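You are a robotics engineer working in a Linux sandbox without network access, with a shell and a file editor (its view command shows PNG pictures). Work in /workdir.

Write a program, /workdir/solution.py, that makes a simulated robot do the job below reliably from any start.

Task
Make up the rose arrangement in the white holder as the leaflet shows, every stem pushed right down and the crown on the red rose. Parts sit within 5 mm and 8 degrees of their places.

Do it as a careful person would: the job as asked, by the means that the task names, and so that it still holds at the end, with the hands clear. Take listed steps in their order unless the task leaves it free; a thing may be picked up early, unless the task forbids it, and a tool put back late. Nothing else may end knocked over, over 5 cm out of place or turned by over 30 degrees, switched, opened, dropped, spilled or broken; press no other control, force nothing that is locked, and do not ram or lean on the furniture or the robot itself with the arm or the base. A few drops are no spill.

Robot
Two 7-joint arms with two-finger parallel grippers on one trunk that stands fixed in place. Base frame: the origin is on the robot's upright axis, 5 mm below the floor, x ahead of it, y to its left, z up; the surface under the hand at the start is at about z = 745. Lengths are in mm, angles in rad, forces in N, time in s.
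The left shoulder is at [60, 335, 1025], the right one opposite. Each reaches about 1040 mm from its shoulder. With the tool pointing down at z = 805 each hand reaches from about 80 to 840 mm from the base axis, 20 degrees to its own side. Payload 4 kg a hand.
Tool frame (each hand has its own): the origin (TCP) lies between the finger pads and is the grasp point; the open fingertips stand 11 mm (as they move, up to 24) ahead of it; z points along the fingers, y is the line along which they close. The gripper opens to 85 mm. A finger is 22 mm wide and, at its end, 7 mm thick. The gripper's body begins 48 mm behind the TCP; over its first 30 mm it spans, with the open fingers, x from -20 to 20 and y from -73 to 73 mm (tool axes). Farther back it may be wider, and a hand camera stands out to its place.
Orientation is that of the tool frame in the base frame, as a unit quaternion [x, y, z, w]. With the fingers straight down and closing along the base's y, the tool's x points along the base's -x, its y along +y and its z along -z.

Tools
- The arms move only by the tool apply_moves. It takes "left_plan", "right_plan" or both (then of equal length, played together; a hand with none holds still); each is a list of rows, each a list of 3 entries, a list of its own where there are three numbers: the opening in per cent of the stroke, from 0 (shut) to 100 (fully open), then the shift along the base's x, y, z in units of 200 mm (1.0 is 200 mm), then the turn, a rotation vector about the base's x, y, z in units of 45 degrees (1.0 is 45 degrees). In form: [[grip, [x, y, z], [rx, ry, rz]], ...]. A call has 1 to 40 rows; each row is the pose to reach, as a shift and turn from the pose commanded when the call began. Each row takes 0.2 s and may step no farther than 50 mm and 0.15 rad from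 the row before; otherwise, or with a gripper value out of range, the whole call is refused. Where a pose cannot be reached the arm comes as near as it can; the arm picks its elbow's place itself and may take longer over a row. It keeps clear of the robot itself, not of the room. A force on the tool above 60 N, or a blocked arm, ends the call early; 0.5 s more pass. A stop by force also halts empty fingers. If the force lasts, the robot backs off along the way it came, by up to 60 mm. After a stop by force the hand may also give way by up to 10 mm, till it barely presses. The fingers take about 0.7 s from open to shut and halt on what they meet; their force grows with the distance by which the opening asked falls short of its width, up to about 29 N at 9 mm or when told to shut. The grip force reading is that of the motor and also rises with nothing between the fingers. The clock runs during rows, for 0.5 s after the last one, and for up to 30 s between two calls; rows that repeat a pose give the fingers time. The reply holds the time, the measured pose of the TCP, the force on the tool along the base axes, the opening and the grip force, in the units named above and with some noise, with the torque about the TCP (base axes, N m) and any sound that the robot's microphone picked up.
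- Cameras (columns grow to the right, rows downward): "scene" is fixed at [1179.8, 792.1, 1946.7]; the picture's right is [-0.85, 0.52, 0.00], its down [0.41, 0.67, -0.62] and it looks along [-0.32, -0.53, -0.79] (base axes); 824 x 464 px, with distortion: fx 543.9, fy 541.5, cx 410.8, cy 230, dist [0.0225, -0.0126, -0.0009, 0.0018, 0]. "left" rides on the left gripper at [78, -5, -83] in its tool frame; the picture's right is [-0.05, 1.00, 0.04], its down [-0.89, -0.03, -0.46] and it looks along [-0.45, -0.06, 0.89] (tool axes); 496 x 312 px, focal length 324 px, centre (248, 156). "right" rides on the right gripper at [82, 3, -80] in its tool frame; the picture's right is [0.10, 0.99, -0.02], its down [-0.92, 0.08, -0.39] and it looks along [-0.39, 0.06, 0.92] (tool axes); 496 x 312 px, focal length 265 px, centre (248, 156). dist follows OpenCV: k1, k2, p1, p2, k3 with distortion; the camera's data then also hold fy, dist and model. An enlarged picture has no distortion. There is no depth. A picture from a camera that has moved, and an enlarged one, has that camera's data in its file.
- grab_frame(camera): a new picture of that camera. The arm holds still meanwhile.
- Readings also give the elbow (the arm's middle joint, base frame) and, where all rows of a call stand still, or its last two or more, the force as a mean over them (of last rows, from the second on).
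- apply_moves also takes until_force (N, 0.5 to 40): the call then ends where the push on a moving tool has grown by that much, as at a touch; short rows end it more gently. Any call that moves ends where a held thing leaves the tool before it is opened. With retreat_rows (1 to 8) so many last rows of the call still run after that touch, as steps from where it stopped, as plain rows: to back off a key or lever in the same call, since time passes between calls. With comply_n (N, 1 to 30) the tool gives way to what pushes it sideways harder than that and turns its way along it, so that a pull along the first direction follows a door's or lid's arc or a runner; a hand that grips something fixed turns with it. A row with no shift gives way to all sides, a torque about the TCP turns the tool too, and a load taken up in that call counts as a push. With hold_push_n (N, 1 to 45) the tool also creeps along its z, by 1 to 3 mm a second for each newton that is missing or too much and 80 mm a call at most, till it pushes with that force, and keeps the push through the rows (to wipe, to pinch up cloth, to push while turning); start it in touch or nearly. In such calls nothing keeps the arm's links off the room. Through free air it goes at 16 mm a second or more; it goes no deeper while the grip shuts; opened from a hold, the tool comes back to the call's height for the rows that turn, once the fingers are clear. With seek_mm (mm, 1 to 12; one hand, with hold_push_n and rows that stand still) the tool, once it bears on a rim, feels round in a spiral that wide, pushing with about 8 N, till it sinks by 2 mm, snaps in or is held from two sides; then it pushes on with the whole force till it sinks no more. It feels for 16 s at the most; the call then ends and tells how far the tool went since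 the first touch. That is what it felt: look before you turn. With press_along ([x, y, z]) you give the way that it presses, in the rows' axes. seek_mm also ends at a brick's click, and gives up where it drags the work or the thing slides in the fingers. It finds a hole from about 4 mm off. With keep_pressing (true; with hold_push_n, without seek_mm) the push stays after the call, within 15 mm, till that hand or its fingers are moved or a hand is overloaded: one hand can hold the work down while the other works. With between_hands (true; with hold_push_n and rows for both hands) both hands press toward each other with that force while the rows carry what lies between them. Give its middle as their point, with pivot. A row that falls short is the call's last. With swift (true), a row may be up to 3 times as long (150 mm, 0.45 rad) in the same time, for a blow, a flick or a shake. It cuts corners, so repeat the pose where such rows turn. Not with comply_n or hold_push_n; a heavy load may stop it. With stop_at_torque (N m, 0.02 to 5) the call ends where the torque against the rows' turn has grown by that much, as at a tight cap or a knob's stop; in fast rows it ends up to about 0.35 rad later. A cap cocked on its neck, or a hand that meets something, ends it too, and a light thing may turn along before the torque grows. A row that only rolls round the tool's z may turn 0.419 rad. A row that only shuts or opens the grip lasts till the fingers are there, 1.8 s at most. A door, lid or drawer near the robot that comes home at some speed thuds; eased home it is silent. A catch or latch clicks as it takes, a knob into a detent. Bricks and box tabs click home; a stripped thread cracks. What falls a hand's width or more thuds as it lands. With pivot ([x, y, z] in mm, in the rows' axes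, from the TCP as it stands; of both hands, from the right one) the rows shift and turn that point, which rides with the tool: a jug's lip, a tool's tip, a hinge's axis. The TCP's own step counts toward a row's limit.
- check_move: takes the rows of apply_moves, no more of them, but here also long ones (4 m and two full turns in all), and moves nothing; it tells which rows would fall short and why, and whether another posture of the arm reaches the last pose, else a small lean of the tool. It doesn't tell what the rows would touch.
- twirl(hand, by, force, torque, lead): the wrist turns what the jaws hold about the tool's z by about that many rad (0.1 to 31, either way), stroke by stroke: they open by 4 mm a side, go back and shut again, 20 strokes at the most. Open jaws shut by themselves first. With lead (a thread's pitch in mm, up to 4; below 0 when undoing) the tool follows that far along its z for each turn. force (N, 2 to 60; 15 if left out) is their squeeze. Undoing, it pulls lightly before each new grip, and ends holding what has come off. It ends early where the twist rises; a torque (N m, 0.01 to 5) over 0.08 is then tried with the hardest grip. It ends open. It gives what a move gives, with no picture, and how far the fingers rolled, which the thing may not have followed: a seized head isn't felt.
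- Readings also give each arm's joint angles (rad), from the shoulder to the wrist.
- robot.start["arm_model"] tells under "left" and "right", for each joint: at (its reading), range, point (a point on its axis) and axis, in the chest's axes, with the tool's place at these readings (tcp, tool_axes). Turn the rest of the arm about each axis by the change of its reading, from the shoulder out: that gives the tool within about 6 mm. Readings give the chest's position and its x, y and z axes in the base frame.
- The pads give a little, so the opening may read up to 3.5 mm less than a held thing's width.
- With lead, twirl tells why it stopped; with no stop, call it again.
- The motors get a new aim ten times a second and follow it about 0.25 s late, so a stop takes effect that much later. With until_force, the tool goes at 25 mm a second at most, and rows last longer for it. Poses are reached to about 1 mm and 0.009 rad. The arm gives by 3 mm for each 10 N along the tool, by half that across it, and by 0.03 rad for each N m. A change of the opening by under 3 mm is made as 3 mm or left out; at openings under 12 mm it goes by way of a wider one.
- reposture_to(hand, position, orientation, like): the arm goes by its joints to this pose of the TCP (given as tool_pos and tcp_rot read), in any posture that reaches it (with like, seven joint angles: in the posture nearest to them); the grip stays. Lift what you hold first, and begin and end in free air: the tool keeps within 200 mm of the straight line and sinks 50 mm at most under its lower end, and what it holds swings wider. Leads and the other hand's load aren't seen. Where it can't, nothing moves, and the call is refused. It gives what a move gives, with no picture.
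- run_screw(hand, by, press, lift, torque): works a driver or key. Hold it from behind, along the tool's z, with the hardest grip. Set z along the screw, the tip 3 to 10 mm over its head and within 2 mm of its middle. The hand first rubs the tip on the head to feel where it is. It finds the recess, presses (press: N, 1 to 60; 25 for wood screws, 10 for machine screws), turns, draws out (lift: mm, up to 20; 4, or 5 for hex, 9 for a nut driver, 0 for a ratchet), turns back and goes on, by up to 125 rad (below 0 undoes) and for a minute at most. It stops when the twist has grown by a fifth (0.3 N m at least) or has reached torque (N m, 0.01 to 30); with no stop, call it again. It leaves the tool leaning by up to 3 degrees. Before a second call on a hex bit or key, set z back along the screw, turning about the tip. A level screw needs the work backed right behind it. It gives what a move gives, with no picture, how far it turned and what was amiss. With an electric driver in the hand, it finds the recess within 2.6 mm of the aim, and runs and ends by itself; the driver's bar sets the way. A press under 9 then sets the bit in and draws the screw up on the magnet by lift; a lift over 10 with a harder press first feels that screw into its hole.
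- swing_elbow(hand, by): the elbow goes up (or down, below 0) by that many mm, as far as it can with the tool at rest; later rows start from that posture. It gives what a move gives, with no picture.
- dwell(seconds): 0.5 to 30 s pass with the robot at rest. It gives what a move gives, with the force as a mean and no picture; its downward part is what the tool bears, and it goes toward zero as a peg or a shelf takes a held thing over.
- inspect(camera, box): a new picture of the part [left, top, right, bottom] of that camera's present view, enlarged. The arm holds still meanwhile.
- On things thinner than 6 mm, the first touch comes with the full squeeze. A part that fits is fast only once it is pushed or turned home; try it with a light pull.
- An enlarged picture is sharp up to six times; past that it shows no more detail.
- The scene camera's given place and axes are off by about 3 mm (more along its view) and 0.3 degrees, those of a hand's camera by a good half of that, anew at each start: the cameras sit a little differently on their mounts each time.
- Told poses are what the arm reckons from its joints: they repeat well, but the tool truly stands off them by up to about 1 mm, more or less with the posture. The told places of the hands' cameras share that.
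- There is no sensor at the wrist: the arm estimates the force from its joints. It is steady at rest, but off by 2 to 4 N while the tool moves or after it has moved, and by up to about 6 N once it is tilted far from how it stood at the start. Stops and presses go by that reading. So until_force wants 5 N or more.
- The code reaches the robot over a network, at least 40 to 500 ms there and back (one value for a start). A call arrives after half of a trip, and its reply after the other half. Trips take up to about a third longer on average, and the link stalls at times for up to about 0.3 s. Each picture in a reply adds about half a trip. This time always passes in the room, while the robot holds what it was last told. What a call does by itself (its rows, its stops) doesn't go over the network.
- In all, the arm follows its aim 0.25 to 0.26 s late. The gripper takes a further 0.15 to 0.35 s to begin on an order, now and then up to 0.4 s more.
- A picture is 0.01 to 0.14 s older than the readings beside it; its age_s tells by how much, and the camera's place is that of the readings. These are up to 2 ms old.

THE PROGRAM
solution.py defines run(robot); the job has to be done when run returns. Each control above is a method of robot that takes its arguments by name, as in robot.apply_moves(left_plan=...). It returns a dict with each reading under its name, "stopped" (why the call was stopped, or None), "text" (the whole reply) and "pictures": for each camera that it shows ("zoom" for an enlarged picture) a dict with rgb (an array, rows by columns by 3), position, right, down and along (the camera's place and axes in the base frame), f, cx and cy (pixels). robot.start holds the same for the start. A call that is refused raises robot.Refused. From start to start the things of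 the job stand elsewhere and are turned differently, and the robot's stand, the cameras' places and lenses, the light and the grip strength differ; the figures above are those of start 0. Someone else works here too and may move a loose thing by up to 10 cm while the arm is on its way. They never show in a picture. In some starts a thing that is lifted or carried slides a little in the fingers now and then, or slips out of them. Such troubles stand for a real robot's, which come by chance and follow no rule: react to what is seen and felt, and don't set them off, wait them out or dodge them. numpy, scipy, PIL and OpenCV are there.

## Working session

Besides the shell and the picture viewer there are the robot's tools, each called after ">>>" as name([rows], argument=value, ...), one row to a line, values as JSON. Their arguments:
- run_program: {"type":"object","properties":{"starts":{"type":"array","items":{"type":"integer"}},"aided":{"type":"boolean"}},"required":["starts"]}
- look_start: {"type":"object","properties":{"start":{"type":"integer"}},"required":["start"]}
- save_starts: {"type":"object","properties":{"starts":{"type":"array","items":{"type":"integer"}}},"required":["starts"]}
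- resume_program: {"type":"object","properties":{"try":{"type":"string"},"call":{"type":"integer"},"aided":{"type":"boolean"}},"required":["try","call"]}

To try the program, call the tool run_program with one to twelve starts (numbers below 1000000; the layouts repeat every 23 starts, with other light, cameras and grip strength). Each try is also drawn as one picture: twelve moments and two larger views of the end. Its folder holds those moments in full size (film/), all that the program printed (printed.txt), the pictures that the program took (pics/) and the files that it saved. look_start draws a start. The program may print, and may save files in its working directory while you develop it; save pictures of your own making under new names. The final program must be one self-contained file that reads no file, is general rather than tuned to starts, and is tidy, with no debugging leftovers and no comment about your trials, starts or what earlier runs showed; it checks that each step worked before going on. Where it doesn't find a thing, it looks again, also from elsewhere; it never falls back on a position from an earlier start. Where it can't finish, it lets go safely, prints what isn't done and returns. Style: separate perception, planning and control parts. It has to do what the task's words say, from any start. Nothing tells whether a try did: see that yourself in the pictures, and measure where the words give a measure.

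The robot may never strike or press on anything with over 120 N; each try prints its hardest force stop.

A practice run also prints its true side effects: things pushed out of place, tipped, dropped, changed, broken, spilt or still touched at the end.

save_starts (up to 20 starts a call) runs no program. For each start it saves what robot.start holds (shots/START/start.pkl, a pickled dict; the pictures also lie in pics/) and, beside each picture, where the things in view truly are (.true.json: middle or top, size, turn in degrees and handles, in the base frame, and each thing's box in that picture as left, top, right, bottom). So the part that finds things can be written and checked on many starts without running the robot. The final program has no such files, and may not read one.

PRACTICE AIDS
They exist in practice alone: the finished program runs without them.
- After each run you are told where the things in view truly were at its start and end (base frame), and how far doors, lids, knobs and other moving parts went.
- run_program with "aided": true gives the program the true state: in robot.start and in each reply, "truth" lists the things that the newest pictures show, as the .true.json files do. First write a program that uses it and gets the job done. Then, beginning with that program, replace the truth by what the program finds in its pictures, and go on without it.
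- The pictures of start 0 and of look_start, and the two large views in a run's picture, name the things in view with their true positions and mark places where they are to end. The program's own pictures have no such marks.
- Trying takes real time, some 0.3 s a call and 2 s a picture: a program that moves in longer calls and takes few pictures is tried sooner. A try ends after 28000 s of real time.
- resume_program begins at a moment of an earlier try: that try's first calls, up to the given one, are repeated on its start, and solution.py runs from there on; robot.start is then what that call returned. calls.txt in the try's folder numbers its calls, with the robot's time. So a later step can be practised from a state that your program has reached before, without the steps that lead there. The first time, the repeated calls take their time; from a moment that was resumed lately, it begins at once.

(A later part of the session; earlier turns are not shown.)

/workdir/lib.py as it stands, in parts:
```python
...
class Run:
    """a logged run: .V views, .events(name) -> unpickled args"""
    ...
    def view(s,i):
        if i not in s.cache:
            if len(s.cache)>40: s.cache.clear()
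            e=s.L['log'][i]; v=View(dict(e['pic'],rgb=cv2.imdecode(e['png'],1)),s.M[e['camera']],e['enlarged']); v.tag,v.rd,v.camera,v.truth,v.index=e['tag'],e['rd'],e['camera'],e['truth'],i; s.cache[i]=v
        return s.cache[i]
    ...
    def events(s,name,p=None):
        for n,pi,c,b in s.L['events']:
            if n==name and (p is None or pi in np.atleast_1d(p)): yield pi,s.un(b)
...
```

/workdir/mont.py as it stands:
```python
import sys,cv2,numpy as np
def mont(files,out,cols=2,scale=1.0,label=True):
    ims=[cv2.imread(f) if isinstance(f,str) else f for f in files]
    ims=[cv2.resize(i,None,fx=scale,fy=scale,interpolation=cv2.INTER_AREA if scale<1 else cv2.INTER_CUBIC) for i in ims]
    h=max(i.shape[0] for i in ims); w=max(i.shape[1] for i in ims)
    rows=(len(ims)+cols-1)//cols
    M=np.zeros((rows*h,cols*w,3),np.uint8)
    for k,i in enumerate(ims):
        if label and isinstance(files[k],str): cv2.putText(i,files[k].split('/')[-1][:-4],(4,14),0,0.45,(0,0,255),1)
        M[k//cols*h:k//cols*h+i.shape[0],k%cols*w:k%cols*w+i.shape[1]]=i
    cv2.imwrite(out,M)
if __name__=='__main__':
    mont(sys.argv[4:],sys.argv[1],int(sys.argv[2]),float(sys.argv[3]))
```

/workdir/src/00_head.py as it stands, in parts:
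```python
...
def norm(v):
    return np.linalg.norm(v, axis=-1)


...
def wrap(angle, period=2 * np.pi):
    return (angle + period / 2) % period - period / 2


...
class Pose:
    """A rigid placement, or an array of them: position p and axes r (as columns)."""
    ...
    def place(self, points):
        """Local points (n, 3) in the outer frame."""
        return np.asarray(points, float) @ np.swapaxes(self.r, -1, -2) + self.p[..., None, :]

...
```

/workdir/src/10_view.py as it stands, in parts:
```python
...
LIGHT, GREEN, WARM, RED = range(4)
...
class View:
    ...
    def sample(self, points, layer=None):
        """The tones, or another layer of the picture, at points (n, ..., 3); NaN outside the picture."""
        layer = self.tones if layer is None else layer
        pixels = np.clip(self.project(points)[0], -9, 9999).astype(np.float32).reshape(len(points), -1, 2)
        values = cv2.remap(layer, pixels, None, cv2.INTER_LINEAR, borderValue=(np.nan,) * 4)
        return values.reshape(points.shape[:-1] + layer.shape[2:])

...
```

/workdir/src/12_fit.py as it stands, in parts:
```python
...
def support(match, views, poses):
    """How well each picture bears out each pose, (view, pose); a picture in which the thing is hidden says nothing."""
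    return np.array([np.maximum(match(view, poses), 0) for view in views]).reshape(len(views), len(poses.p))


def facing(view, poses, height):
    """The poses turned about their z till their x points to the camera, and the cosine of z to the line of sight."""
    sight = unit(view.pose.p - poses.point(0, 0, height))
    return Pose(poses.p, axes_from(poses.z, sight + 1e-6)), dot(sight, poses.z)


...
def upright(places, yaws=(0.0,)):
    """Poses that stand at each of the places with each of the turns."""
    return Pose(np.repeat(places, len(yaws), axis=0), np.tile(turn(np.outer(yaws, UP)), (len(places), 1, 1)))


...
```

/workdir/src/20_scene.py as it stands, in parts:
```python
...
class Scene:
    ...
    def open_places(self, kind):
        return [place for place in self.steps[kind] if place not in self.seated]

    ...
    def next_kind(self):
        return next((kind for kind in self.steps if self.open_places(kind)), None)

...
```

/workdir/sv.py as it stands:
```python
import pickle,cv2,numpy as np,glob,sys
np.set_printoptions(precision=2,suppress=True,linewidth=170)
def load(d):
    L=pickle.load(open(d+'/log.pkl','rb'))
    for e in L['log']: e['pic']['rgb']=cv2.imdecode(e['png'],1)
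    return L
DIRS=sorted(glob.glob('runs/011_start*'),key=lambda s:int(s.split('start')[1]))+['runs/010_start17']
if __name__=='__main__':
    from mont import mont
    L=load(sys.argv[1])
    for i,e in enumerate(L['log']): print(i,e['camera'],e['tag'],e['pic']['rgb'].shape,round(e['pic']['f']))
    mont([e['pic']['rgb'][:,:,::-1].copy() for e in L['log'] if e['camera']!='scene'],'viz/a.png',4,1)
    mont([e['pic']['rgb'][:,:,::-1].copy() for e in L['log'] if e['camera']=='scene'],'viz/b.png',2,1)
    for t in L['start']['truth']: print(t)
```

View /workdir/viz/a.png

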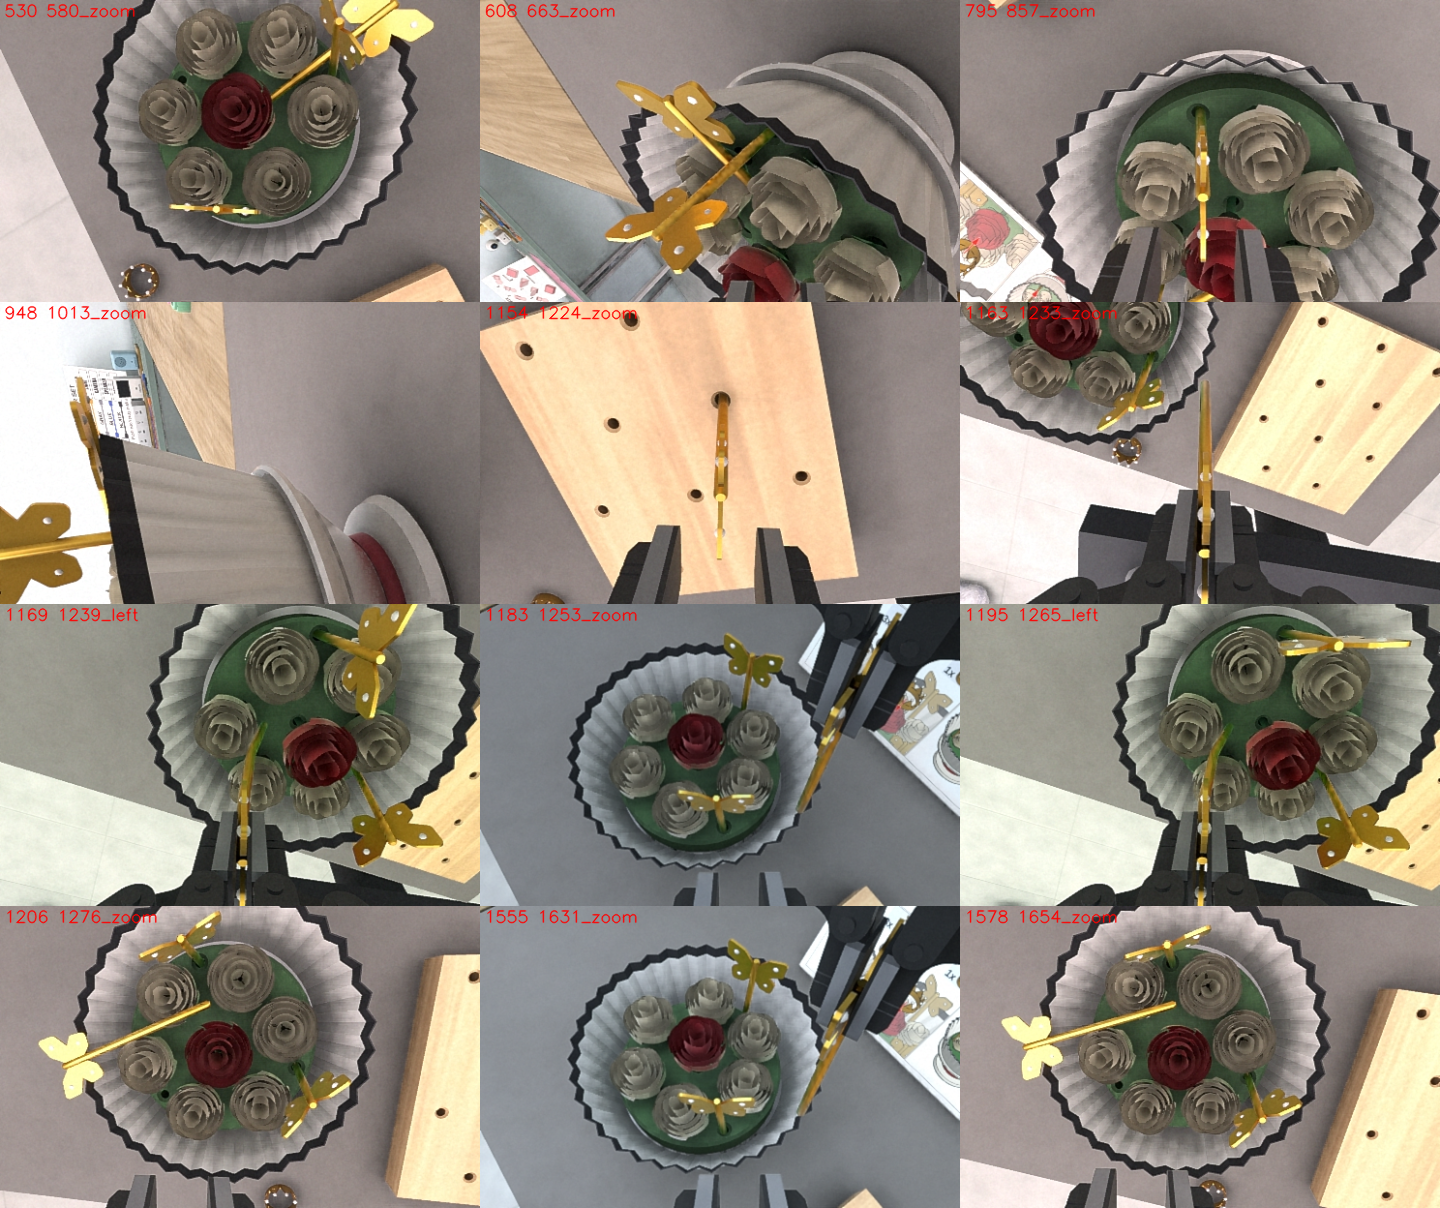

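```bash
cd /workdir && cat src/14_holder.py && cat > sl.py <<'E'
"""slides in the fingers between successive free-air calls"""
import pickle,glob,numpy as np,sys
from numpy.linalg import norm
from scipy.spatial.transform import Rotation as Ro
n=0
for f in sorted(sum((glob.glob('runs/%s_start*/log.pkl'%a) for a in sys.argv[1:]),[])):
    C=[c for c in pickle.load(open(f,'rb')).get('calls',[]) if c['n'] in('apply_moves','reposture_to') and c.get('truth')]; n+=bool(C)
    for a,b in zip(C,C[1:]):
        for h in('left','right'):
            if min(a['rd'][h+'_grip_force'],b['rd'][h+'_grip_force'])<15 or b['rd'][h+'_width']<2 or not {'_measure','_insert'}&set(b['by']) or '_release' in b['by'] or b['by'][:2]==['push','_insert']: continue
            o=[]
            for c in(a,b):
                p=np.array(c['rd'][h+'_tool_pos']); M=Ro.from_quat(c['rd'][h+'_tcp_rot']).as_matrix()
                T=[t for t in c['truth'] if 'stem rose' in t['name'] or 'butterfly' in t['name'] or 'crown' in t['name']]
                t=min(T,key=lambda t:norm(t['centre']-p-[0,0,-25])); o.append((t,(t['centre']-p)@M,M))
            d=o[1][1]-o[0][1]; same=abs(o[0][2][2]-o[1][2][2]).max()<0.02
            if o[0][0]['name']==o[1][0]['name'] and max(norm(o[0][1]),norm(o[1][1]))<75 and (norm(d)>3.2 or same and abs(o[0][0]['tilt']-o[1][0]['tilt'])>=3):
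                print(f[5:8],f[14:-8],b['c'],'/'.join(b['by'][:4]),o[0][0]['name'][:5],d.round(0),o[0][0]['tilt'],o[1][0]['tilt'])
print(n)
E
python3 sl.py 024 025 026 028 029 035 036 | cut -c1-130 | head -50
```

```text
# ---------------------------------------------------------------- Perception: the holder and the cameras' errors

class Holder:
    """The holder, by the middle of its foam's top. All things of the set are of one scale with it."""

    HEIGHT, DISH, FOAM, DEPTH, CHAMFER = 99.4, 71.0, 75.0, 42.4, 2.5
    CENTRE, RING, OUTER = [0], [1, 2, 3, 4, 5, 6], [7, 8, 9]
    RADII = np.array([0] + [53.0] * 6 + [65.3] * 3)
    ANGLES = np.radians([0, 0, 60, 120, 180, 240, 300, 90, 210, 330])

    def __init__(self, top):
        self.top, self.yaw, self.scale = top, 0.0, 1.0

    table = property(lambda self: self.top[2] - self.HEIGHT * self.scale)
    holes = property(lambda self: self.top + self.scale * self.RADII[:, None] * heading(self.ANGLES + self.yaw))

    def solids(self):
        foot = Pose([*self.top[:2], self.table], np.eye(3))
        sections = ([(0, 0), (76, 0), (76, 8), (0, 14)], [(0, 10), (50, 10), (68, 58), (0, 58)],
                    [(0, 56), (78, 56), (90, 69), (90, 73), (0, 73)], [(0, 70), (77, 70), (76, 99.4), (0, 99.4)])
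        return [Lathe(foot, self.scale * np.array(section)) for section in sections]

    def match(self, view, poses):
        """The foam's outline shows between the roses even when all its holes are filled."""
        edge, normals = outline(view, poses, self.scale * np.array([(76.5, -26), (76.5, -3), (74, 0)]), 120)
        return soft((view.sample(edge - 0.8 * normals) - view.sample(edge + 0.8 * normals))[..., GREEN], 0.4).mean(axis=1)


def find_foam(views):
    """Places where a picture shows a green patch as large as the foam, the likeliest first."""
    found = []
    for view in views:
        for pixels in blobs(view.tones[..., GREEN] > 0.15):
            if len(pixels) > 200:
                points = view.at_height(pixels, USUAL_TABLE + Holder.HEIGHT - 8)
                width = 4 * np.sqrt(np.abs(np.linalg.eigvalsh(np.cov(points[:, :2].T))))
                if width[0] > 70 and 120 < width[1] < 215 and norm(points.mean(axis=0)[:2]) < 1100:
                    found.append((np.abs(width - 2 * Holder.FOAM).sum(), points.mean(axis=0)))
    return [np.array([*place[:2], USUAL_TABLE + Holder.HEIGHT]) for _, place in sorted(found, key=lambda f: f[0])]


def foam_holes(view, scale):
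    """Pixels of dark round spots with green all round, in a picture of so many pixels a millimetre."""
    level = cv2.GaussianBlur(view.rgb[..., 1].astype(np.float32), (0, 0), 0.6) + 1
    ground = cv2.morphologyEx(cv2.blur(level, (3, 3)), cv2.MORPH_CLOSE, np.ones(disc(14 * scale).shape))
    darkness = ramp(level / ground, 0.66, 0.48)
    spots = []
    for pixels in blobs(darkness > 0):
        weights, span = darkness[pixels[:, 1], pixels[:, 0]], np.ptp(pixels, axis=0) + 1
        if span.max() < 12 * scale + 2 and len(pixels) > 0.5 * span.prod() and weights.sum() > 14 * scale ** 2:
            middle = np.average(pixels, axis=0, weights=weights)
            ring = middle + 6.5 * scale * heading(circle(12))[:, :2]
            if np.mean(ndimage.map_coordinates(view.tones[..., GREEN], ring.T[::-1], order=0) > 0.1) > 0.8:
                spots.append(middle)
    return np.reshape(spots, (-1, 2))


class Sighting:
    """Which of the foam's holes a picture shows where, if the holder is within a reach and a swing of its known place."""

    def __init__(self, view, holder, reach, swing, among=range(10)):
        among = np.array(among)
        spots = foam_holes(view, view.project(holder.top)[1])
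        points = view.at_height(spots, holder.top[2] - holder.CHAMFER) + holder.CHAMFER * UP - holder.top
        self.view, self.pixels, self.numbers, best = view, spots[:0], among[:0], 0
        for spin in np.linspace(-swing, swing, 2 * int(swing / 0.04) + 1):
            gaps = points[:, None] - (holder.holes[among] - holder.top) @ turn(spin * UP).T
            for shift in gaps[norm(gaps) < reach]:
                misses = norm(gaps - shift)
                merit = ramp(misses.min(axis=0), 6, 2).sum() - 0.1 * abs(spin) - 0.002 * norm(shift)
                if merit > best:
                    near = misses.min(axis=1) < 5.5
                    best, self.pixels, self.numbers = merit, spots[near], among[misses.argmin(axis=1)[near]]
                    self.top, self.yaw = holder.top + shift, holder.yaw + spin

    def errors(self, holder):
        """How far each hole is seen from where the holder has it, in mm across the view."""
        pixels, scale = self.view.project(holder.holes[self.numbers] - holder.CHAMFER * UP)
        return (pixels - self.pixels) / scale[:, None]


def calibrate(holder, sightings, mountings):
    """Fits the holder's place and size together with the errors of the cameras and the arms."""
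    usual = np.array([2, 2, 2, 3, 3, 3, 0.7, 0.7, 0.7] * len(HANDS) + [3, 3, 6, 5, 5, 5, 0, 0, 0])

    def misfit(values):
        holder.top, holder.yaw, holder.scale = values[:3].copy(), values[3], values[4]
        for name, errors in zip(HANDS + ("scene",), (values[5:] * usual).reshape(-1, 3, 3)):
            mountings[name].slip, mountings[name].drift = Pose(errors[0], turn(errors[1] / 1000)), errors[2]
        parts = [values[5:]]
        for sighting in sightings:
            errors = sighting.errors(holder)
            parts += [(errors - errors.mean(axis=0)).ravel() / 0.12, errors.mean(axis=0) / 0.3]
        return np.concatenate(parts)

    start = np.r_[holder.top, holder.yaw, holder.scale, np.zeros(len(usual))]
    misfit(least_squares(misfit, start, loss="soft_l1", f_scale=3, x_scale="jac").x)


def follow_holder(holder, sightings):
    """Slides and turns the holder on the table to where its holes are seen now."""
    before = np.r_[holder.top[:2], holder.yaw]

    def misfit(values):
        holder.top, holder.yaw = np.r_[values[:2], holder.top[2]], values[2]
        return np.concatenate([sighting.errors(holder).ravel() for sighting in sightings] + [(values - before) * [0.1, 0.1, 3]])

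    misfit(least_squares(misfit, np.r_[sightings[0].top[:2], sightings[0].yaw]).x)
024 100 523 _swing/travel/_travel/travel butte [ 5.  1. -3.] 1 19
024 100 524 _swing/travel/_travel/travel butte [-6. -5.  1.] 19 16
024 100 525 _swing/travel/_travel/travel butte [1. 4. 2.] 16 1
024 100 528 _swing/travel/_travel/travel butte [ 7. -4. -5.] 1 13
024 100 529 _swing/travel/_travel/travel butte [-6.  4.  6.] 13 0
024 100 560 _swing/travel/_travel/travel butte [-8.  1. -1.] 0 8
024 100 561 _swing/travel/_travel/travel butte [ 6. -1.  1.] 8 0
024 100 589 _swing/travel/_travel/travel butte [ 2. -5. -5.] 0 19
024 100 590 _swing/travel/_travel/travel butte [-3.  5.  6.] 19 1
024 100 593 _swing/travel/_travel/travel butte [-10.   0.  -6.] 1 17
024 100 594 _swing/travel/_travel/travel butte [9. 0. 5.] 17 0
024 100 648 _swing/travel/_travel/travel butte [-5. -3. -6.] 3 29
024 100 649 _swing/travel/_travel/travel butte [6. 0. 6.] 29 3
024 100 687 _swing/travel/_travel/travel butte [ 0.  7. -2.] 1 13
024 100 688 _swing/travel/_travel/travel butte [-0. -7.  2.] 13 1
024 100 731 _swing/travel/_travel/travel butte [ 4. -0. -9.] 2 28
024 100 732 _swing/travel/_travel/travel butte [-4. -0. 10.] 28 1
024 100 736 _swing/travel/_travel/travel butte [ 0. -9. -3.] 1 16
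024 100 737 _swing/travel/_travel/travel butte [-1. 11.  3.] 16 0
024 78 425 _swing/travel/_travel/travel butte [-7. -5. -7.] 0 43
024 78 426 _swing/travel/_travel/travel butte [0. 8. 0.] 43 43
024 78 427 _swing/travel/_travel/travel butte [ 7. -3.  7.] 43 0
024 78 430 _swing/travel/_travel/travel butte [ 1.  5. -7.] 0 19
024 78 431 _swing/travel/_travel/travel butte [-3. -4. 10.] 19 2
024 78 459 _swing/travel/_travel/travel butte [ 3. -2. -6.] 0 8
024 78 460 _swing/travel/_travel/travel butte [-3.  2.  6.] 8 0
024 78 465 _swing/travel/_travel/travel butte [ 0.  6. -9.] 0 21
024 78 466 _swing/travel/_travel/travel butte [ 1. -6.  8.] 21 1
024 78 539 push/travel/_travel/travel butte [ 1. -1.  5.] 0 1
024 78 575 _swing/travel/_travel/travel littl [-0.  0. -5.] 16 10
024 87 420 _swing/travel/_travel/travel butte [-3. -2.  0.] 1 3
024 87 451 _swing/travel/_travel/travel butte [-9. -2. -2.] 1 12
024 87 452 _swing/travel/_travel/travel butte [ 3.  8. -1.] 12 14
024 87 453 _swing/travel/_travel/travel butte [ 5. -9.  3.] 14 1
024 87 456 _swing/travel/_travel/travel butte [ 5.  1. -9.] 1 24
024 87 457 _swing/travel/_travel/travel butte [-5.  1.  9.] 24 0
024 87 540 _swing/travel/_travel/travel butte [ 2. -4. -6.] 1 8
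024 87 541 _swing/travel/_travel/travel butte [-2.  4.  6.] 8 0
024 88 421 _swing/travel/_travel/travel butte [-5. -3. -7.] 2 52
024 88 423 _swing/travel/_travel/travel butte [4. 5. 9.] 50 2
024 88 429 _swing/travel/_travel/travel butte [ 4.  1. -4.] 2 27
024 88 430 _swing/travel/_travel/travel butte [-6. -0.  5.] 27 0
024 88 461 _swing/travel/_travel/travel butte [-4.  2.  0.] 1 6
024 88 462 _swing/travel/_travel/travel butte [ 4. -2.  0.] 6 1
024 88 465 _swing/travel/_travel/travel butte [ 7.  2. -7.] 1 21
024 88 466 _swing/travel/_travel/travel butte [-8. -3.  7.] 21 0
024 88 503 _swing/travel/_travel/travel butte [12.  2. -1.] 1 15
024 88 504 _swing/travel/_travel/travel butte [-14.  -2.   9.] 15 2
024 89 372 _swing/travel/_travel/travel butte [-9. -1. -4.] 1 19
024 89 373 _swing/travel/_travel/travel butte [ 1. -3.  1.] 19 17Traceback (most recent call last):
  File "/workdir/sl.py", line 18, in <module>
    print(f[5:8],f[14:-8],b['c'],'/'.join(b['by'][:4]),o[0][0]['name'][:5],d.round(0),o[0][0]['tilt'],o[1][0]['tilt'])
    ~~~~~^^^^^^^^^^^^^^^^^^^^^^^^^^^^^^^^^^^^^^^^^^^^^^^^^^^^^^^^^^^^^^^^^^^^^^^^^^^^^^^^^^^^^^^^^^^^^^^^^^^^^^^^^^^^^
BrokenPipeError: [Errno 32] Broken pipe
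```

```bash
cd /workdir && sed -i "s/and (norm(d)>3.2 or same and abs/and same and (norm(d)>3.2 or abs/" sl.py && python3 sl.py 024 025 026 028 029 035 036 > /tmp/sl.txt 2>&1; wc -l /tmp/sl.txt; cut -c1-110 /tmp/sl.txt | tail -32
```

```text
10 /tmp/sl.txt
024 78 539 push/travel/_travel/travel butte [ 1. -1.  5.] 0 1
024 89 492 push/travel/_travel/travel butte [ 4. -1. -4.] 10 28
024 89 493 line/push/travel/_travel butte [-1.  2. -0.] 28 21
024 89 496 line/_insert/seat/_transfer butte [ 8. 15.  4.] 21 27
024 90 495 line/travel/_travel/travel butte [-2.  1.  3.] 0 2
028 128 1612 line/_insert/seat/_transfer littl [ 1.  0. -0.] 168 173
029 129 467 _swing/travel/_travel/travel butte [3. 1. 3.] 3 3
036 156 530 _swing/travel/_travel/travel butte [ 6. -0.  3.] 1 1
036 159 466 line/travel/_travel/travel cream [-4.  0.  3.] 90 91
64
```

```bash
cd /workdir && cat > t_spin.py <<'E'
from lib import *
import glob
O=[]
for d in sorted(sum((glob.glob('runs/%s_*'%a) for a in sys.argv[2:]),[])):
    try: R=Run(d)
    except Exception: continue
    for p,(s,V) in R.events('track_holder'):
        stems=[t for pl,t in s.seated.items() if t.kind.stem and pl!=0]
        if not stems or len(stems)<5 and p%3: continue
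        T=[t for v in V for t in v.truth or [] if 'holder' in t['name']]
        if not T or norm(s.holder.top[:2]-T[0]['centre'][:2])>4: continue
        top=s.holder.top+np.r_[np.random.normal(size=2),0]
        spins=np.radians(np.arange(-56,57,2)); motions=upright(top[None],spins)@Pose(-s.holder.top,np.eye(3))
        merit=sum(support(t.kind.standing_match,V,motions@t.pose).sum(axis=0) for t in stems)
        O.append((d[5:8]+d[13:],p,V[0].tag,len(V),len(stems),np.degrees(wrap(np.radians(T[0]['yaw'])-s.holder.yaw,2*np.pi/3)),merit))
pickle.dump(O,open(sys.argv[1],'wb'))
E
(timeout 560 python3 t_spin.py /tmp/s1.pkl 035 028 & timeout 560 python3 t_spin.py /tmp/s2.pkl 036 026; wait); python3 - <<'E'
import pickle,numpy as np
O=pickle.load(open('/tmp/s1.pkl','rb'))+pickle.load(open('/tmp/s2.pkl','rb')); S=np.arange(-56,57,2); print(len(O))
for lo,hi in((1,2),(3,4),(5,6),(7,9)):
  for tag in('_insert','_view_holder'):
    M=np.array([o[6] for o in O if lo<=o[4]<=hi and o[2]==tag])
    if not len(M): continue
    near=np.abs(S)<=28; gain=M[:,near].max(1)-M[:,28]; best=S[near][M[:,near].argmax(1)]
    print(lo,hi,tag,len(M),'peak %.1f'%np.median(M[:,28]),'|best|>2:',(np.abs(best)>2).sum(),'gain max %.2f'%gain.max(),'drop at 4/8/16 (5%%,50%%):',[np.percentile(M[:,28]-np.maximum(M[:,28+k],M[:,28-k]),[5,50]).round(1).tolist() for k in(2,4,8)])
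E
```

```text
1095
1 2 _insert 25 peak 1.6 |best|>2: 5 gain max 0.36 drop at 4/8/16 (5%%,50%%): [[-0.1, 0.1], [0.0, 0.3], [-0.0, 0.6]]
1 2 _view_holder 22 peak 1.9 |best|>2: 2 gain max 0.20 drop at 4/8/16 (5%%,50%%): [[-0.2, 0.2], [0.3, 0.6], [0.8, 1.0]]
3 4 _insert 21 peak 4.7 |best|>2: 0 gain max 0.13 drop at 4/8/16 (5%%,50%%): [[0.1, 0.4], [0.3, 1.1], [0.7, 2.1]]
3 4 _view_holder 29 peak 5.5 |best|>2: 0 gain max 0.32 drop at 4/8/16 (5%%,50%%): [[0.1, 0.7], [1.3, 1.7], [2.2, 3.0]]
5 6 _insert 100 peak 7.6 |best|>2: 0 gain max 0.32 drop at 4/8/16 (5%%,50%%): [[0.1, 0.6], [0.6, 1.6], [1.5, 2.9]]
5 6 _view_holder 117 peak 9.1 |best|>2: 0 gain max 0.25 drop at 4/8/16 (5%%,50%%): [[0.5, 1.0], [1.8, 2.3], [3.3, 4.0]]
7 9 _insert 125 peak 10.2 |best|>2: 0 gain max 0.69 drop at 4/8/16 (5%%,50%%): [[0.6, 1.9], [1.7, 3.0], [2.9, 4.6]]
7 9 _view_holder 656 peak 11.8 |best|>2: 0 gain max 0.68 drop at 4/8/16 (5%%,50%%): [[1.1, 2.6], [2.6, 4.1], [4.3, 5.9]]
```

```bash
cd /workdir && cat > t_gold.py <<'E'
from lib import *
import glob
np.set_printoptions(precision=2,suppress=True,linewidth=200)
def warm(view,spot,heights):
    probes=facing(view,upright(spot[None]),0)[0].place([(0,y,h) for h in heights for y in range(-9,10)])
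    return np.nan_to_num(view.sample(probes)[...,WARM]).reshape(len(heights),-1).max(axis=1)
A={0:[],1:[]};B={0:[],1:[]}
for d in sorted(sum((glob.glob('runs/%s_*'%a) for a in sys.argv[1:]),[])):
    try: R=Run(d)
    except Exception: continue
    for p,(s,V) in R.events('track_holder'):
        if V[0].tag!='_insert' or s.next_kind() is not s.butterfly: continue
        tcp=np.array(V[0].rd[V[0].camera+'_tool_pos']); pl=min(s.open_places(s.butterfly),key=lambda k:norm(s.holder.holes[k,:2]-tcp[:2])); h=s.holder.holes[pl]
        for k,v in enumerate(V):
            A[k].append(np.median(warm(v,h,range(22,34,3)))); B[k].append(np.median(warm(v,h,range(0,12,3))))
for k in(0,1): print(len(A[k]),'stem',np.percentile(A[k],[0,5,10,25,50,75,100]),'\n  below',np.percentile(B[k],[0,25,50,75,90,95,100]))
E
timeout 500 python3 t_gold.py 035 036 028
```

```text
90 stem [0.   0.25 0.34 0.41 0.52 0.66 1.04] 
  below [0.   0.16 0.18 0.2  0.23 0.26 1.05]
90 stem [0.   0.24 0.37 0.63 0.85 0.96 1.34] 
  below [0.   0.   0.17 0.2  0.24 0.27 0.99]
```

```bash
cd /workdir && cmp solution.py solution_037.py && wc -l src/*.py solution.py && cat mk.sh && cat src/65_handling.py
```

```text
   142 src/00_head.py
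    78 src/04_solids.py
   113 src/10_view.py
    63 src/12_fit.py
   110 src/14_holder.py
   246 src/16_kinds.py
   265 src/18_find.py
   214 src/20_scene.py
   125 src/40_kin.py
    73 src/44_route.py
    77 src/46_viewpoints.py
   318 src/48_grasps.py
   119 src/60_arm.py
    30 src/62_cameras.py
   162 src/64_lookout.py
   250 src/65_handling.py
    92 src/66_florist.py
  2477 solution.py
  4954 total
#!/bin/bash
cd /workdir; if [ "$1" = final ]; then cat src/*.py > solution.py; else cat src/*.py exp/rec.py $1 > solution.py; fi; python3 -c "import solution" && wc -l solution.py


# ---------------------------------------------------------------- Control: handling a part

class Handler:
    """Takes, seats, corrects and puts aside single parts. Its arm is the one that worked last."""

    def __init__(self, lookout):
        self.lookout, self.scene, self.cameras = lookout, lookout.scene, lookout.cameras
        self.planner = Planner(self.scene, {hand: arm.kinematics for hand, arm in lookout.arms.items()})
        self.arm, self.doubted = lookout.arms[lookout.nearer(self.scene.foot)], []

    hand_costs = property(lambda self: {hand: 0.7 * (hand != self.arm.hand) for hand in HANDS})

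    @contextmanager
    def _trying(self, hand, tool):
        """Marks a tool pose as one to shun if the work at it goes wrong; goes on if it was only out of reach."""
        self.arm, failed = self.lookout.arms[hand], self.planner.failed[hand]
        try:
            yield self.arm
        except Trouble as trouble:
            failed.append(tool)
            if not isinstance(trouble, NoWay) or len(failed) % 6 == 0:
                raise

    def _close_up(self, camera, kind, pose):
        return self.cameras.close_up(camera, pose.place([(0, 0, 0), (0, 0, kind.middle)]), kind.radius + 25)

    def _confirm(self, thing):
        """Looks once more at a part and tells whether it is there. An unseen one is given up, unless it had been found anew."""
        views = []
        for camera in (self.arm.hand, "scene"):
            views.append(self._close_up(camera, thing.kind, thing.pose))
            found, clarity = find_again(thing, views)
            if clarity > 0.3 and len(thing.views + views) > 1:
                thing.pose = found.pose
                return True
        if not any(norm(thing.middle - place) < 6 for place in self.doubted):
            self.doubted.append(thing.middle)
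            self.scene.forget(thing)
            raise Trouble(f"the {thing.kind.name} isn't seen where it was")
        return False

    def _reach_for(self, pick):
        """Brings the open fingers to a part; tells whether it was seen there on the way."""
        arm, thing, tool = self.arm, pick.thing, pick.tool
        self.lookout.park(other(arm.hand))
        arm.grip(pick.grip.opening)
        self.lookout.travel(arm.hand, tool.shifted(-APPROACH * tool.z), pick.posture)
        planned, seen = thing.pose, self._confirm(thing)
        height = np.clip(planned.local(tool.point(0, 0, 10))[2], 0, thing.kind.length)
        shift = thing.pose.point(0, 0, height) - planned.point(0, 0, height)
        if norm(shift) > 5 or thing.kind is self.scene.butterfly and abs(planned.y @ thing.pose.y) < 0.97:
            raise NoWay(f"the {thing.kind.name} lies a little otherwise")
        tool = tool.shifted(across(shift, UP))
        arm.line(tool.shifted(-0.7 * APPROACH * tool.z))
        short = arm.push(tool, 4, 8)
        self.scene.forget(thing)
        if short > 4:
            arm.let_go(pick.grip.opening)
            raise Trouble(f"the fingers didn't get to the {thing.kind.name}")
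        if pick.grip.feel:
            arm.push(tool.shifted(pick.grip.feel * tool.z), 0.8, 5)
        return seen

    def _grasp(self, pick):
        arm, thing, grip = self.arm, pick.thing, pick.grip
        seen = self._reach_for(pick)
        arm.grip(0)
        if not 0.3 * grip.width < arm.width < grip.width + 5:
            arm.let_go(grip.opening)
            if not seen:
                self.scene.phantoms.append(thing)
            raise Trouble(f"the grasp on the {thing.kind.name} failed")
        arm.load = Load(thing.kind, grip, thing.pose.inverse() @ arm.pose)

    def take(self, things):
        """Takes and lifts one of the things, or else shoves one into the open. Gives the pick if the hand holds a part."""
        pick = self.planner.pick(things, self.hand_costs)
        if pick is None:
            return self._shove(things)
        with self._trying(pick.hand, pick.tool) as arm:
            self._grasp(pick)
            if pick.thing.stands:
                arm.line(righted(arm.part) @ arm.load.hold, 2)
            arm.line(arm.pose.shifted(pick.rise), 8)
            return pick

    def _shove(self, things):
        pick = self.planner.shove(things, self.hand_costs)
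        if pick is None:
            for thing in things:
                self.scene.forget(thing)
            raise Trouble(f"there is no way to take a {things[0].kind.name}")
        with self._trying(pick.hand, pick.tool) as arm:
            if not self._reach_for(pick):
                self.scene.phantoms.append(pick.thing)
            arm.push(arm.pose.shifted(pick.rise), 4, 8)
            arm.line(arm.pose.shifted(-3 * unit(pick.rise)))
            arm.let_go(pick.grip.opening)
            self.lookout.survey(pick.thing.middle + pick.rise)

    def _held_views(self):
        return [self._close_up(camera, self.arm.load.kind, self.arm.part) for camera in (self.arm.hand, "scene")]

    def _find_held(self, views):
        arm = self.arm
        return find_held(views, arm.load.kind, arm.pose.shifted((fingertip_reach(arm.width) - 10) * arm.pose.z), arm.part)

    def _measure(self, put, thorough):
        """Finds how the part sits in the hand, with the other hand's camera too if two pictures leave a doubt."""
        arm, load, helper = self.arm, self.arm.load, other(self.arm.hand)
        mount = self.cameras.mounts[arm.hand]
        self.lookout.travel(arm.hand, *self.planner.station(arm.hand, arm.pose, put, load, arm.balls, mount, self.cameras.eye))
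        if thorough:
            self.lookout.track_holder(helper)
        views = self._held_views()
        pose, sure = self._find_held(views)
        clearest = views[support(load.kind.match, views, pose[None]).argmax()]
        for look in range(2):
            if sure and look >= thorough:
                break
            target = pose.point(0, 0, 0.3 * load.kind.length)
            blockers = self.scene.solids() + [solid for solid in arm.kinematics.solids(arm.joints, 5) if solid.distance(target) > 10]
            if self.lookout.aim(helper, target, *side_views(target, clearest.pose.p, blockers, self.scene.solids())):
                clearest = self._close_up(helper, load.kind, arm.part)
                views.append(clearest)
                pose, sure = self._find_held(views)
        self.lookout.park(helper)
        load.hold = pose.inverse() @ arm.pose

    def _slide(self):
        """Finds how far the held part has slid since it was measured."""
        arm = self.arm
        pose, sure = self._find_held(self._held_views())
        slide = sure * (pose.p - arm.part.p)
        arm.load.hold = arm.part.shifted(slide).inverse() @ arm.pose
        return slide

    def seat(self, in_block=False):
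        """Puts the held part into a place of the arrangement, or into the block; tells whether it could."""
        def plan():
            return self.planner.seat(self.arm.hand, self.arm.joints, self.arm.load, in_block)

        for attempt in range(4):
            put = plan()
            if put is None:
                break
            with self._trying(self.arm.hand, put.tool):
                if put.place == "crown":
                    self.lookout.examine(self.arm.hand, self.scene.red, Holder.CENTRE[0])
                self._measure(put, attempt > 0)
                put = plan()
                if put and self._insert(put, attempt > 0):
                    return True
        return False

    def _insert(self, put, holder_is_sure):
        """Lowers the part into its place and lets go; tells whether it went in."""
        arm, scene, place = self.arm, self.scene, put.place
        mouth, tool_in_seat = scene.mouth(place), scene.seat(place).inverse() @ put.tool.shifted(-put.short * UP)
        hover = put.tool.shifted(mouth + (18 - put.short) * UP)
        self.lookout.travel(arm.hand, hover, put.posture)
        misses, slack, short = [0 * UP], 0.65 * mouth[2], put.short or -2.5
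        if isinstance(place, tuple):
            misses += list(2.3 * heading(circle(6)))
        elif not scene.track_holder([self.cameras.whole(arm.hand), self.cameras.close_up("scene", scene.holder.top, 150)]):
            misses *= holder_is_sure
        home = scene.seat(place) @ tool_in_seat
        if norm(across(home.p + mouth - hover.p, UP)) > 6:
            return False
        if place == "crown":
            home, slack, short = home.shifted(-self._slide()), 4.5, 3
        for miss in misses:
            for height in (8, 6):
                arm.line(home.shifted(mouth + miss + height * UP), 5)
            arm.push(home.shifted(across(mouth, UP) + miss + short * UP), 2, 7)
            if arm.pose.p[2] - home.p[2] < slack:
                self._release(place, home)
                return True
            arm.line(arm.pose.shifted(10 * UP), 5)
        return False

    def _release(self, place, home):
        """Lets go of a part that is in its place. A butterfly settles between barely open fingers, so that it doesn't tip."""
        arm, load = self.arm, self.arm.load
        if place == "crown":
            for shift in crown_shifts(self.scene.mouth(place), home):
                arm.line(home.shifted(shift + 3 * UP), 0.8)
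            arm.push(home.shifted(shift + DROP * UP), 0.7, 7)
        self.scene.book(Thing(load.kind, home @ load.hold.inverse()), place)
        if load.kind is self.scene.butterfly:
            arm.grip(load.grip.width + 3.5)
        arm.let_go(load.grip.release)

    def straighten(self, place):
        """Stands a part upright without drawing it out of its hole."""
        pick = self.planner.pick([self.scene.seated[place]], self.hand_costs)
        if pick:
            with self._trying(pick.hand, pick.tool) as arm:
                self._grasp(pick)
                home = self.scene.seat(place) @ arm.load.hold
                arm.push(home.shifted(DROP * UP), 1, 7)
                self._release(place, home)

    def press(self, place):
        """Pushes a stem right down with the shut fingertips."""
        thing = self.scene.seated[place]
        spot, stroke = thing.pose.point(0, 0, thing.kind.length + 8), self.scene.offset(place, 0)[2] + 11
        for hand in (self.arm.hand, other(self.arm.hand)):
            put = self.planner.poke(hand, self.lookout.arms[hand].joints, spot)
            if put:
                self.scene.forget(thing)
                with self._trying(hand, put.tool) as arm:
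                    self.lookout.park(other(hand))
                    arm.grip(0)
                    over = put.tool.shifted(-0.6 * APPROACH * put.tool.z)
                    self.lookout.travel(hand, over, put.posture)
                    if arm.push(put.tool, 4, 8) < 3:
                        arm.push(put.tool.shifted(-stroke * UP), 0.7, 10)
                    arm.line(put.tool, 4)
                    arm.line(over, 4)
                    return

    def put_aside(self):
        """Frees the hand: stands a butterfly in the block, or lays a part on the table."""
        load = self.arm.load
        if load.kind is self.scene.butterfly and self.seat(in_block=True):
            return
        for _ in range(4):
            put = self.planner.lay_down(self.arm.hand, self.arm.joints, load)
            if put:
                with self._trying(self.arm.hand, put.tool) as arm:
                    self.lookout.travel(arm.hand, put.tool.shifted(25 * UP), put.posture)
                    arm.push(put.tool.shifted(-3 * UP), 2, 6)
                    arm.let_go(load.grip.opening)
                    return
        raise Trouble(f"there is no place to lay the {load.kind.name} down")

    def set_down(self):
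        """Lowers the held part, as it is, on to the nearest free spot of the table."""
        arm, scene, load = self.arm, self.scene, self.arm.load
        spots = grid_around(scene.foot, scene.EXTENT, 30)
        shifts = spots - arm.part.point(0, 0, load.kind.length / 2)
        merit = np.minimum(scene.room(spots), 150) + np.minimum(scene.over_table(spots), 60) - 0.1 * norm(shifts)
        gap = clearance(arm.pose, arm.balls, [], scene.table, np.inf)
        low = arm.pose.shifted(across(shifts[merit.argmax()], UP) - gap * UP)
        self.lookout.travel(arm.hand, low.shifted(40 * UP), arm.joints)
        arm.push(low, 2, 6)
        arm.let_go(load.grip.opening)
```

```bash
cd /workdir && cat src/20_scene.py
```

```text
# ---------------------------------------------------------------- Perception: what is where

class Scene:
    """All that is known of the things on the table, and which places of the arrangement are filled.

    A place is "frill", "crown", the number of a hole in the foam, or the coordinates of a hole in the block.
    """

    EXTENT = 520
    ROBOT_PLACE = [(x, y, 0) for x, reach in ((-200, 760), (150, 760), (420, 560)) for y in (-reach, reach)]

    def __init__(self, holder):
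        self.holder, self.leaflet, self.block = holder, None, None
        self.loose, self.seated, self.unchecked, self.phantoms, self.surveyed = [], {}, [], [], False
        self.ground = holder.top + 70 * heading(circle(8))
        self.size_up()

    def size_up(self):
        """The kinds of part at the holder's scale, and the leaflet's steps with the places that each fills."""
        scale = self.holder.scale
        self.frill, self.cream, self.red = Frill(scale), Rose("cream", scale), Rose("red", scale)
        self.butterfly, self.crown = Butterfly(scale), Crown(scale)
        self.steps = {self.frill: ["frill"], self.cream: Holder.RING, self.red: Holder.CENTRE,
                      self.butterfly: Holder.OUTER, self.crown: ["crown"]}

    tall = property(lambda self: {self.butterfly: 3.6, self.crown: 4.2})  # with how far aside their heads may be
    table = property(lambda self: self.holder.table)
    foot = property(lambda self: np.r_[self.holder.top[:2], self.table])
    fixtures = property(lambda self: [thing for thing in (self.leaflet, self.block) if thing] + list(self.seated.values()))

    def solids(self, without=None):
        return self.holder.solids() + solids_of(thing for thing in self.fixtures + self.loose if thing is not without)

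    def obstacles(self, without=None):
        """The solids, and the unknown room beyond the robot's place and the things."""
        return self.solids(without) + [Fence(np.vstack([self.ground, self.ROBOT_PLACE]), 150)]

    def open_places(self, kind):
        return [place for place in self.steps[kind] if place not in self.seated]

    def block_places(self):
        """The holes of the block that have room round them."""
        holes = [tuple(bottom) for bottom in self.block.kind.bottoms] if self.block else []
        column = np.outer([35, 70, 115], UP)
        return [hole for hole in holes if distance_to(self.solids(self.block), self.seat(hole).p + column).min() > 35]

    def next_kind(self):
        return next((kind for kind in self.steps if self.open_places(kind)), None)

    def spares(self, kind):
        return [thing for thing in self.loose if thing.kind is kind]

    def lacking(self, kind):
        return len(self.open_places(kind)) - len(self.spares(kind))

    def book(self, thing, place):
        """Notes that a part has been put into a place."""
        thing.stands, thing.clarity = True, 1.0
        if isinstance(place, tuple):
            self.loose.append(thing)
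        else:
            self.seated[place] = thing
            self.forget(thing)

    def forget(self, thing):
        """Notes that a part may have moved: a loose one has to be found anew, a seated one checked."""
        self.loose = [known for known in self.loose if known is not thing]
        self.unchecked = [place for place, known in self.seated.items() if known is thing or place in self.unchecked]

    def unseat(self, place):
        thing = self.seated.pop(place)
        self.forget(thing)
        return thing

    def shortfalls(self):
        """What is missing from the arrangement or doesn't sit as it should, in words."""
        words = [f"{len(self.open_places(kind))} x {kind.name} not placed" for kind in self.steps if self.open_places(kind)]
        return words + [f"a {thing.kind.name} isn't seen to sit true" for place, thing in self.seated.items()
                        if place in self.unchecked or norm(self.offset(place, thing.kind.length / 2)) > 5 or self.turned(place) > 8]

    def seat(self, place):
        """The pose that a part has when it is home in that place."""
        holder = self.holder
        if place == "frill":
            return Pose(self.foot + holder.DISH * holder.scale * UP, np.eye(3))
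        if place == "crown":
            return self.seat(Holder.CENTRE[0]).shifted((self.red.length - self.red.bud) * UP)
        if isinstance(place, tuple):
            return Pose(self.block.pose.point(*place), np.eye(3))
        return Pose(holder.holes[place] - holder.DEPTH * holder.scale * UP, turn((holder.ANGLES[place] + holder.yaw + np.pi / 2) * UP))

    def mouth(self, place):
        """Where a part first meets its place, as a shift from its seat. The crown meets a rose that may lean."""
        if place == "crown":
            top = self.offset(Holder.CENTRE[0], self.red.length)
            return top * self.red.SWAY / max(self.red.SWAY, norm(top)) + self.red.bud * UP
        depth = Block.DEPTH if isinstance(place, tuple) else Holder.HEIGHT - Holder.DISH if place == "frill" else Holder.DEPTH
        return depth * self.holder.scale * UP

    def offset(self, place, height):
        """How far a point on the axis of a seated part is from where it belongs."""
        return self.seated[place].pose.point(0, 0, height) - self.seat(place).point(0, 0, height)

    def turned(self, place):
        """By how many degrees a seated part is turned wrong."""
        pose = self.seated[place].pose
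        twist = wrap(bearing(pose.x) - bearing(self.seat(place).x), np.pi) * (place in Holder.OUTER)
        return np.degrees(np.hypot(twist, angle_between(pose.z, UP)))

    def flaw(self, place):
        """What should be put right about a seated part, if anything. The tall parts may lean too far in their loose holes."""
        kind = self.seated[place].kind
        off = self.offset(place, kind.middle)
        flaws = {"high": off[2] > 4, "leaning": norm(off[:2]) > self.tall.get(kind, np.inf), "turned": self.turned(place) > 7}
        return next((flaw for flaw in flaws if flaws[flaw]), None)

    def room(self, spots, without=None):
        """How far it is from the air over spots of the table to the nearest solid."""
        return np.min([distance_to(self.solids(without), across(spots, UP) + (self.table + height) * UP) for height in (20, 70, 120)], axis=0)

    def over_table(self, points):
        """How far points are inside the part of the table on which things have been seen to stand."""
        return Fence(self.ground, 0).distance(points)

    def find_fixtures(self, views):
        """Finds the leaflet and the block. One that is known counts as moved only if two pictures say so."""
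        def latest(old, new):
            moved = old and new and np.sum(np.diff(support(old.kind.match, views, joined([old.pose, new.pose]))) > 0.15) > 1
            return new if moved or not old else old

        self.leaflet = latest(self.leaflet, find_leaflet(views, Leaflet(self.table), self.foot))
        block = latest(self.block, find_block(views, Block(self.holder.scale), self.foot, self.EXTENT))
        if block is not self.block:
            self.block, self.loose = block, [thing for thing in self.loose if not thing.stands]
            self.ground = np.vstack([self.ground, block.pose.place(heading(circle(8)) * block.kind.half)])
        if self.leaflet:
            self.ground = np.vstack([self.ground, self.leaflet.pose.p])

    def take_stock(self, views):
        """Finds all that isn't seated, keeping in mind what these pictures miss; tells whether nothing is lacking."""
        foot, roses = self.foot, [self.cream, self.red]
        self.find_fixtures(views)
        earlier, self.loose = self.loose, []
        self.admit(find_standing(views, self.block, roses, self.butterfly) if self.block else [])
        if self.lacking(self.frill):
            self.admit([find_frill(views, self.frill, foot, self.EXTENT)])
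        views = [view.copy() for view in views]
        if self.leaflet:
            self.leaflet.kind.blank(views, self.leaflet.pose)
        self.admit([thing for thing in earlier if thing.stands])
        if self.lacking(self.crown):
            self.admit([find_crown(views, self.crown, foot, self.EXTENT, self.solids() + solids_of(self.phantoms))])
        for kinds in (roses, [self.butterfly]):
            count = sum(self.lacking(kind) for kind in kinds)
            if count:
                self.admit(find_loose(views, kinds, count + 1, foot, self.EXTENT + 150, self.solids()))
        self.admit(earlier)
        self.ground, self.surveyed = thinned(np.vstack([self.ground] + [thing.middle for thing in self.loose]), 10), True
        return self.leaflet and self.block and not any(self.lacking(kind) for kind in self.steps)

    def admit(self, things):
        """Adds parts that aren't known yet, keeping the clearest where there are more than the set has left."""
        known = self.loose + self.phantoms
        new = [thing for thing in things if thing and not any(thing.is_like(rival) for rival in known)]
        ranked, self.loose = sorted(self.loose + new, key=lambda thing: -thing.clarity), []
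        for thing in ranked:
            if self.lacking(thing.kind) > 0:
                self.loose.append(thing)

    def track_holder(self, views):
        """Follows the holder, which may have been nudged or moved; tells whether its place is sure."""
        holder, frill = self.holder, self.seated.get("frill")
        before, trial = Pose(holder.top, turn(holder.yaw * UP)), copy.copy(holder)
        empty = [number for number in range(len(holder.holes)) if number not in self.seated]

        def sighted(reach, swing, least):
            every = [Sighting(view, trial, reach, swing, empty) for view in views if empty]
            return sorted((sighting for sighting in every if len(sighting.numbers) >= least), key=lambda sighting: -len(sighting.numbers))

        rim, sightings = None, sighted(7, 0.12, 5) or sighted(130, np.pi / 3, 7 if frill else 6)
        if frill and not sightings:
            rim = fit(self.frill, views, frill.pose, [2, 2, 0], 0)
            rim = rim if rim.clarity > 0.4 else find_frill(views, self.frill, frill.pose.p, 150)
            if rim is None:
                return False
            moved = norm(rim.pose.p - frill.pose.p) > 5
            trial.top = holder.top + rim.pose.p - frill.pose.p
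            sightings = sighted(7, np.pi if moved else 0.12, min(len(empty), 2 + moved))
            if moved and empty and not sightings:
                return False
            holder.top = fit(holder, views, upright(grid_around(trial.top, 4.5, 1.5)), [1, 1, 0], 0,
                             penalty=lambda poses: 0.001 * norm(poses.p - trial.top) ** 2).pose.p
        if sightings:
            follow_holder(holder, sightings)
        motion = Pose(holder.top, turn(holder.yaw * UP)) @ before.inverse()
        for thing in self.seated.values():
            thing.pose = rim.pose if rim and thing is frill else motion @ thing.pose
        return bool(frill or sightings)

    def check_place(self, views, kind, place):
        """Books a part as seated, and how it sits, if two pictures show it in its place; tells whether they do."""
        seat = self.seat(place)
        if kind.stem:
            thing = fit_standing(views, kind, seat, loosely=True)
        else:
            thing = fit(kind, views, upright(grid_around(seat.p, 8, 2)), 1.5, 0.03, penalty=lambda poses: angle_between(poses.z, UP) ** 2)
        if kind is self.crown:
            thing = fit_pearls(views, kind, thing.pose)
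        thing.stands = thing.second > (0.4 if isinstance(kind, Rose) else 0.2) and thing.best > 0.45
        if thing.stands:
            self.seated[place], self.unchecked = thing, [due for due in self.unchecked if due != place]
        return thing.stands
```

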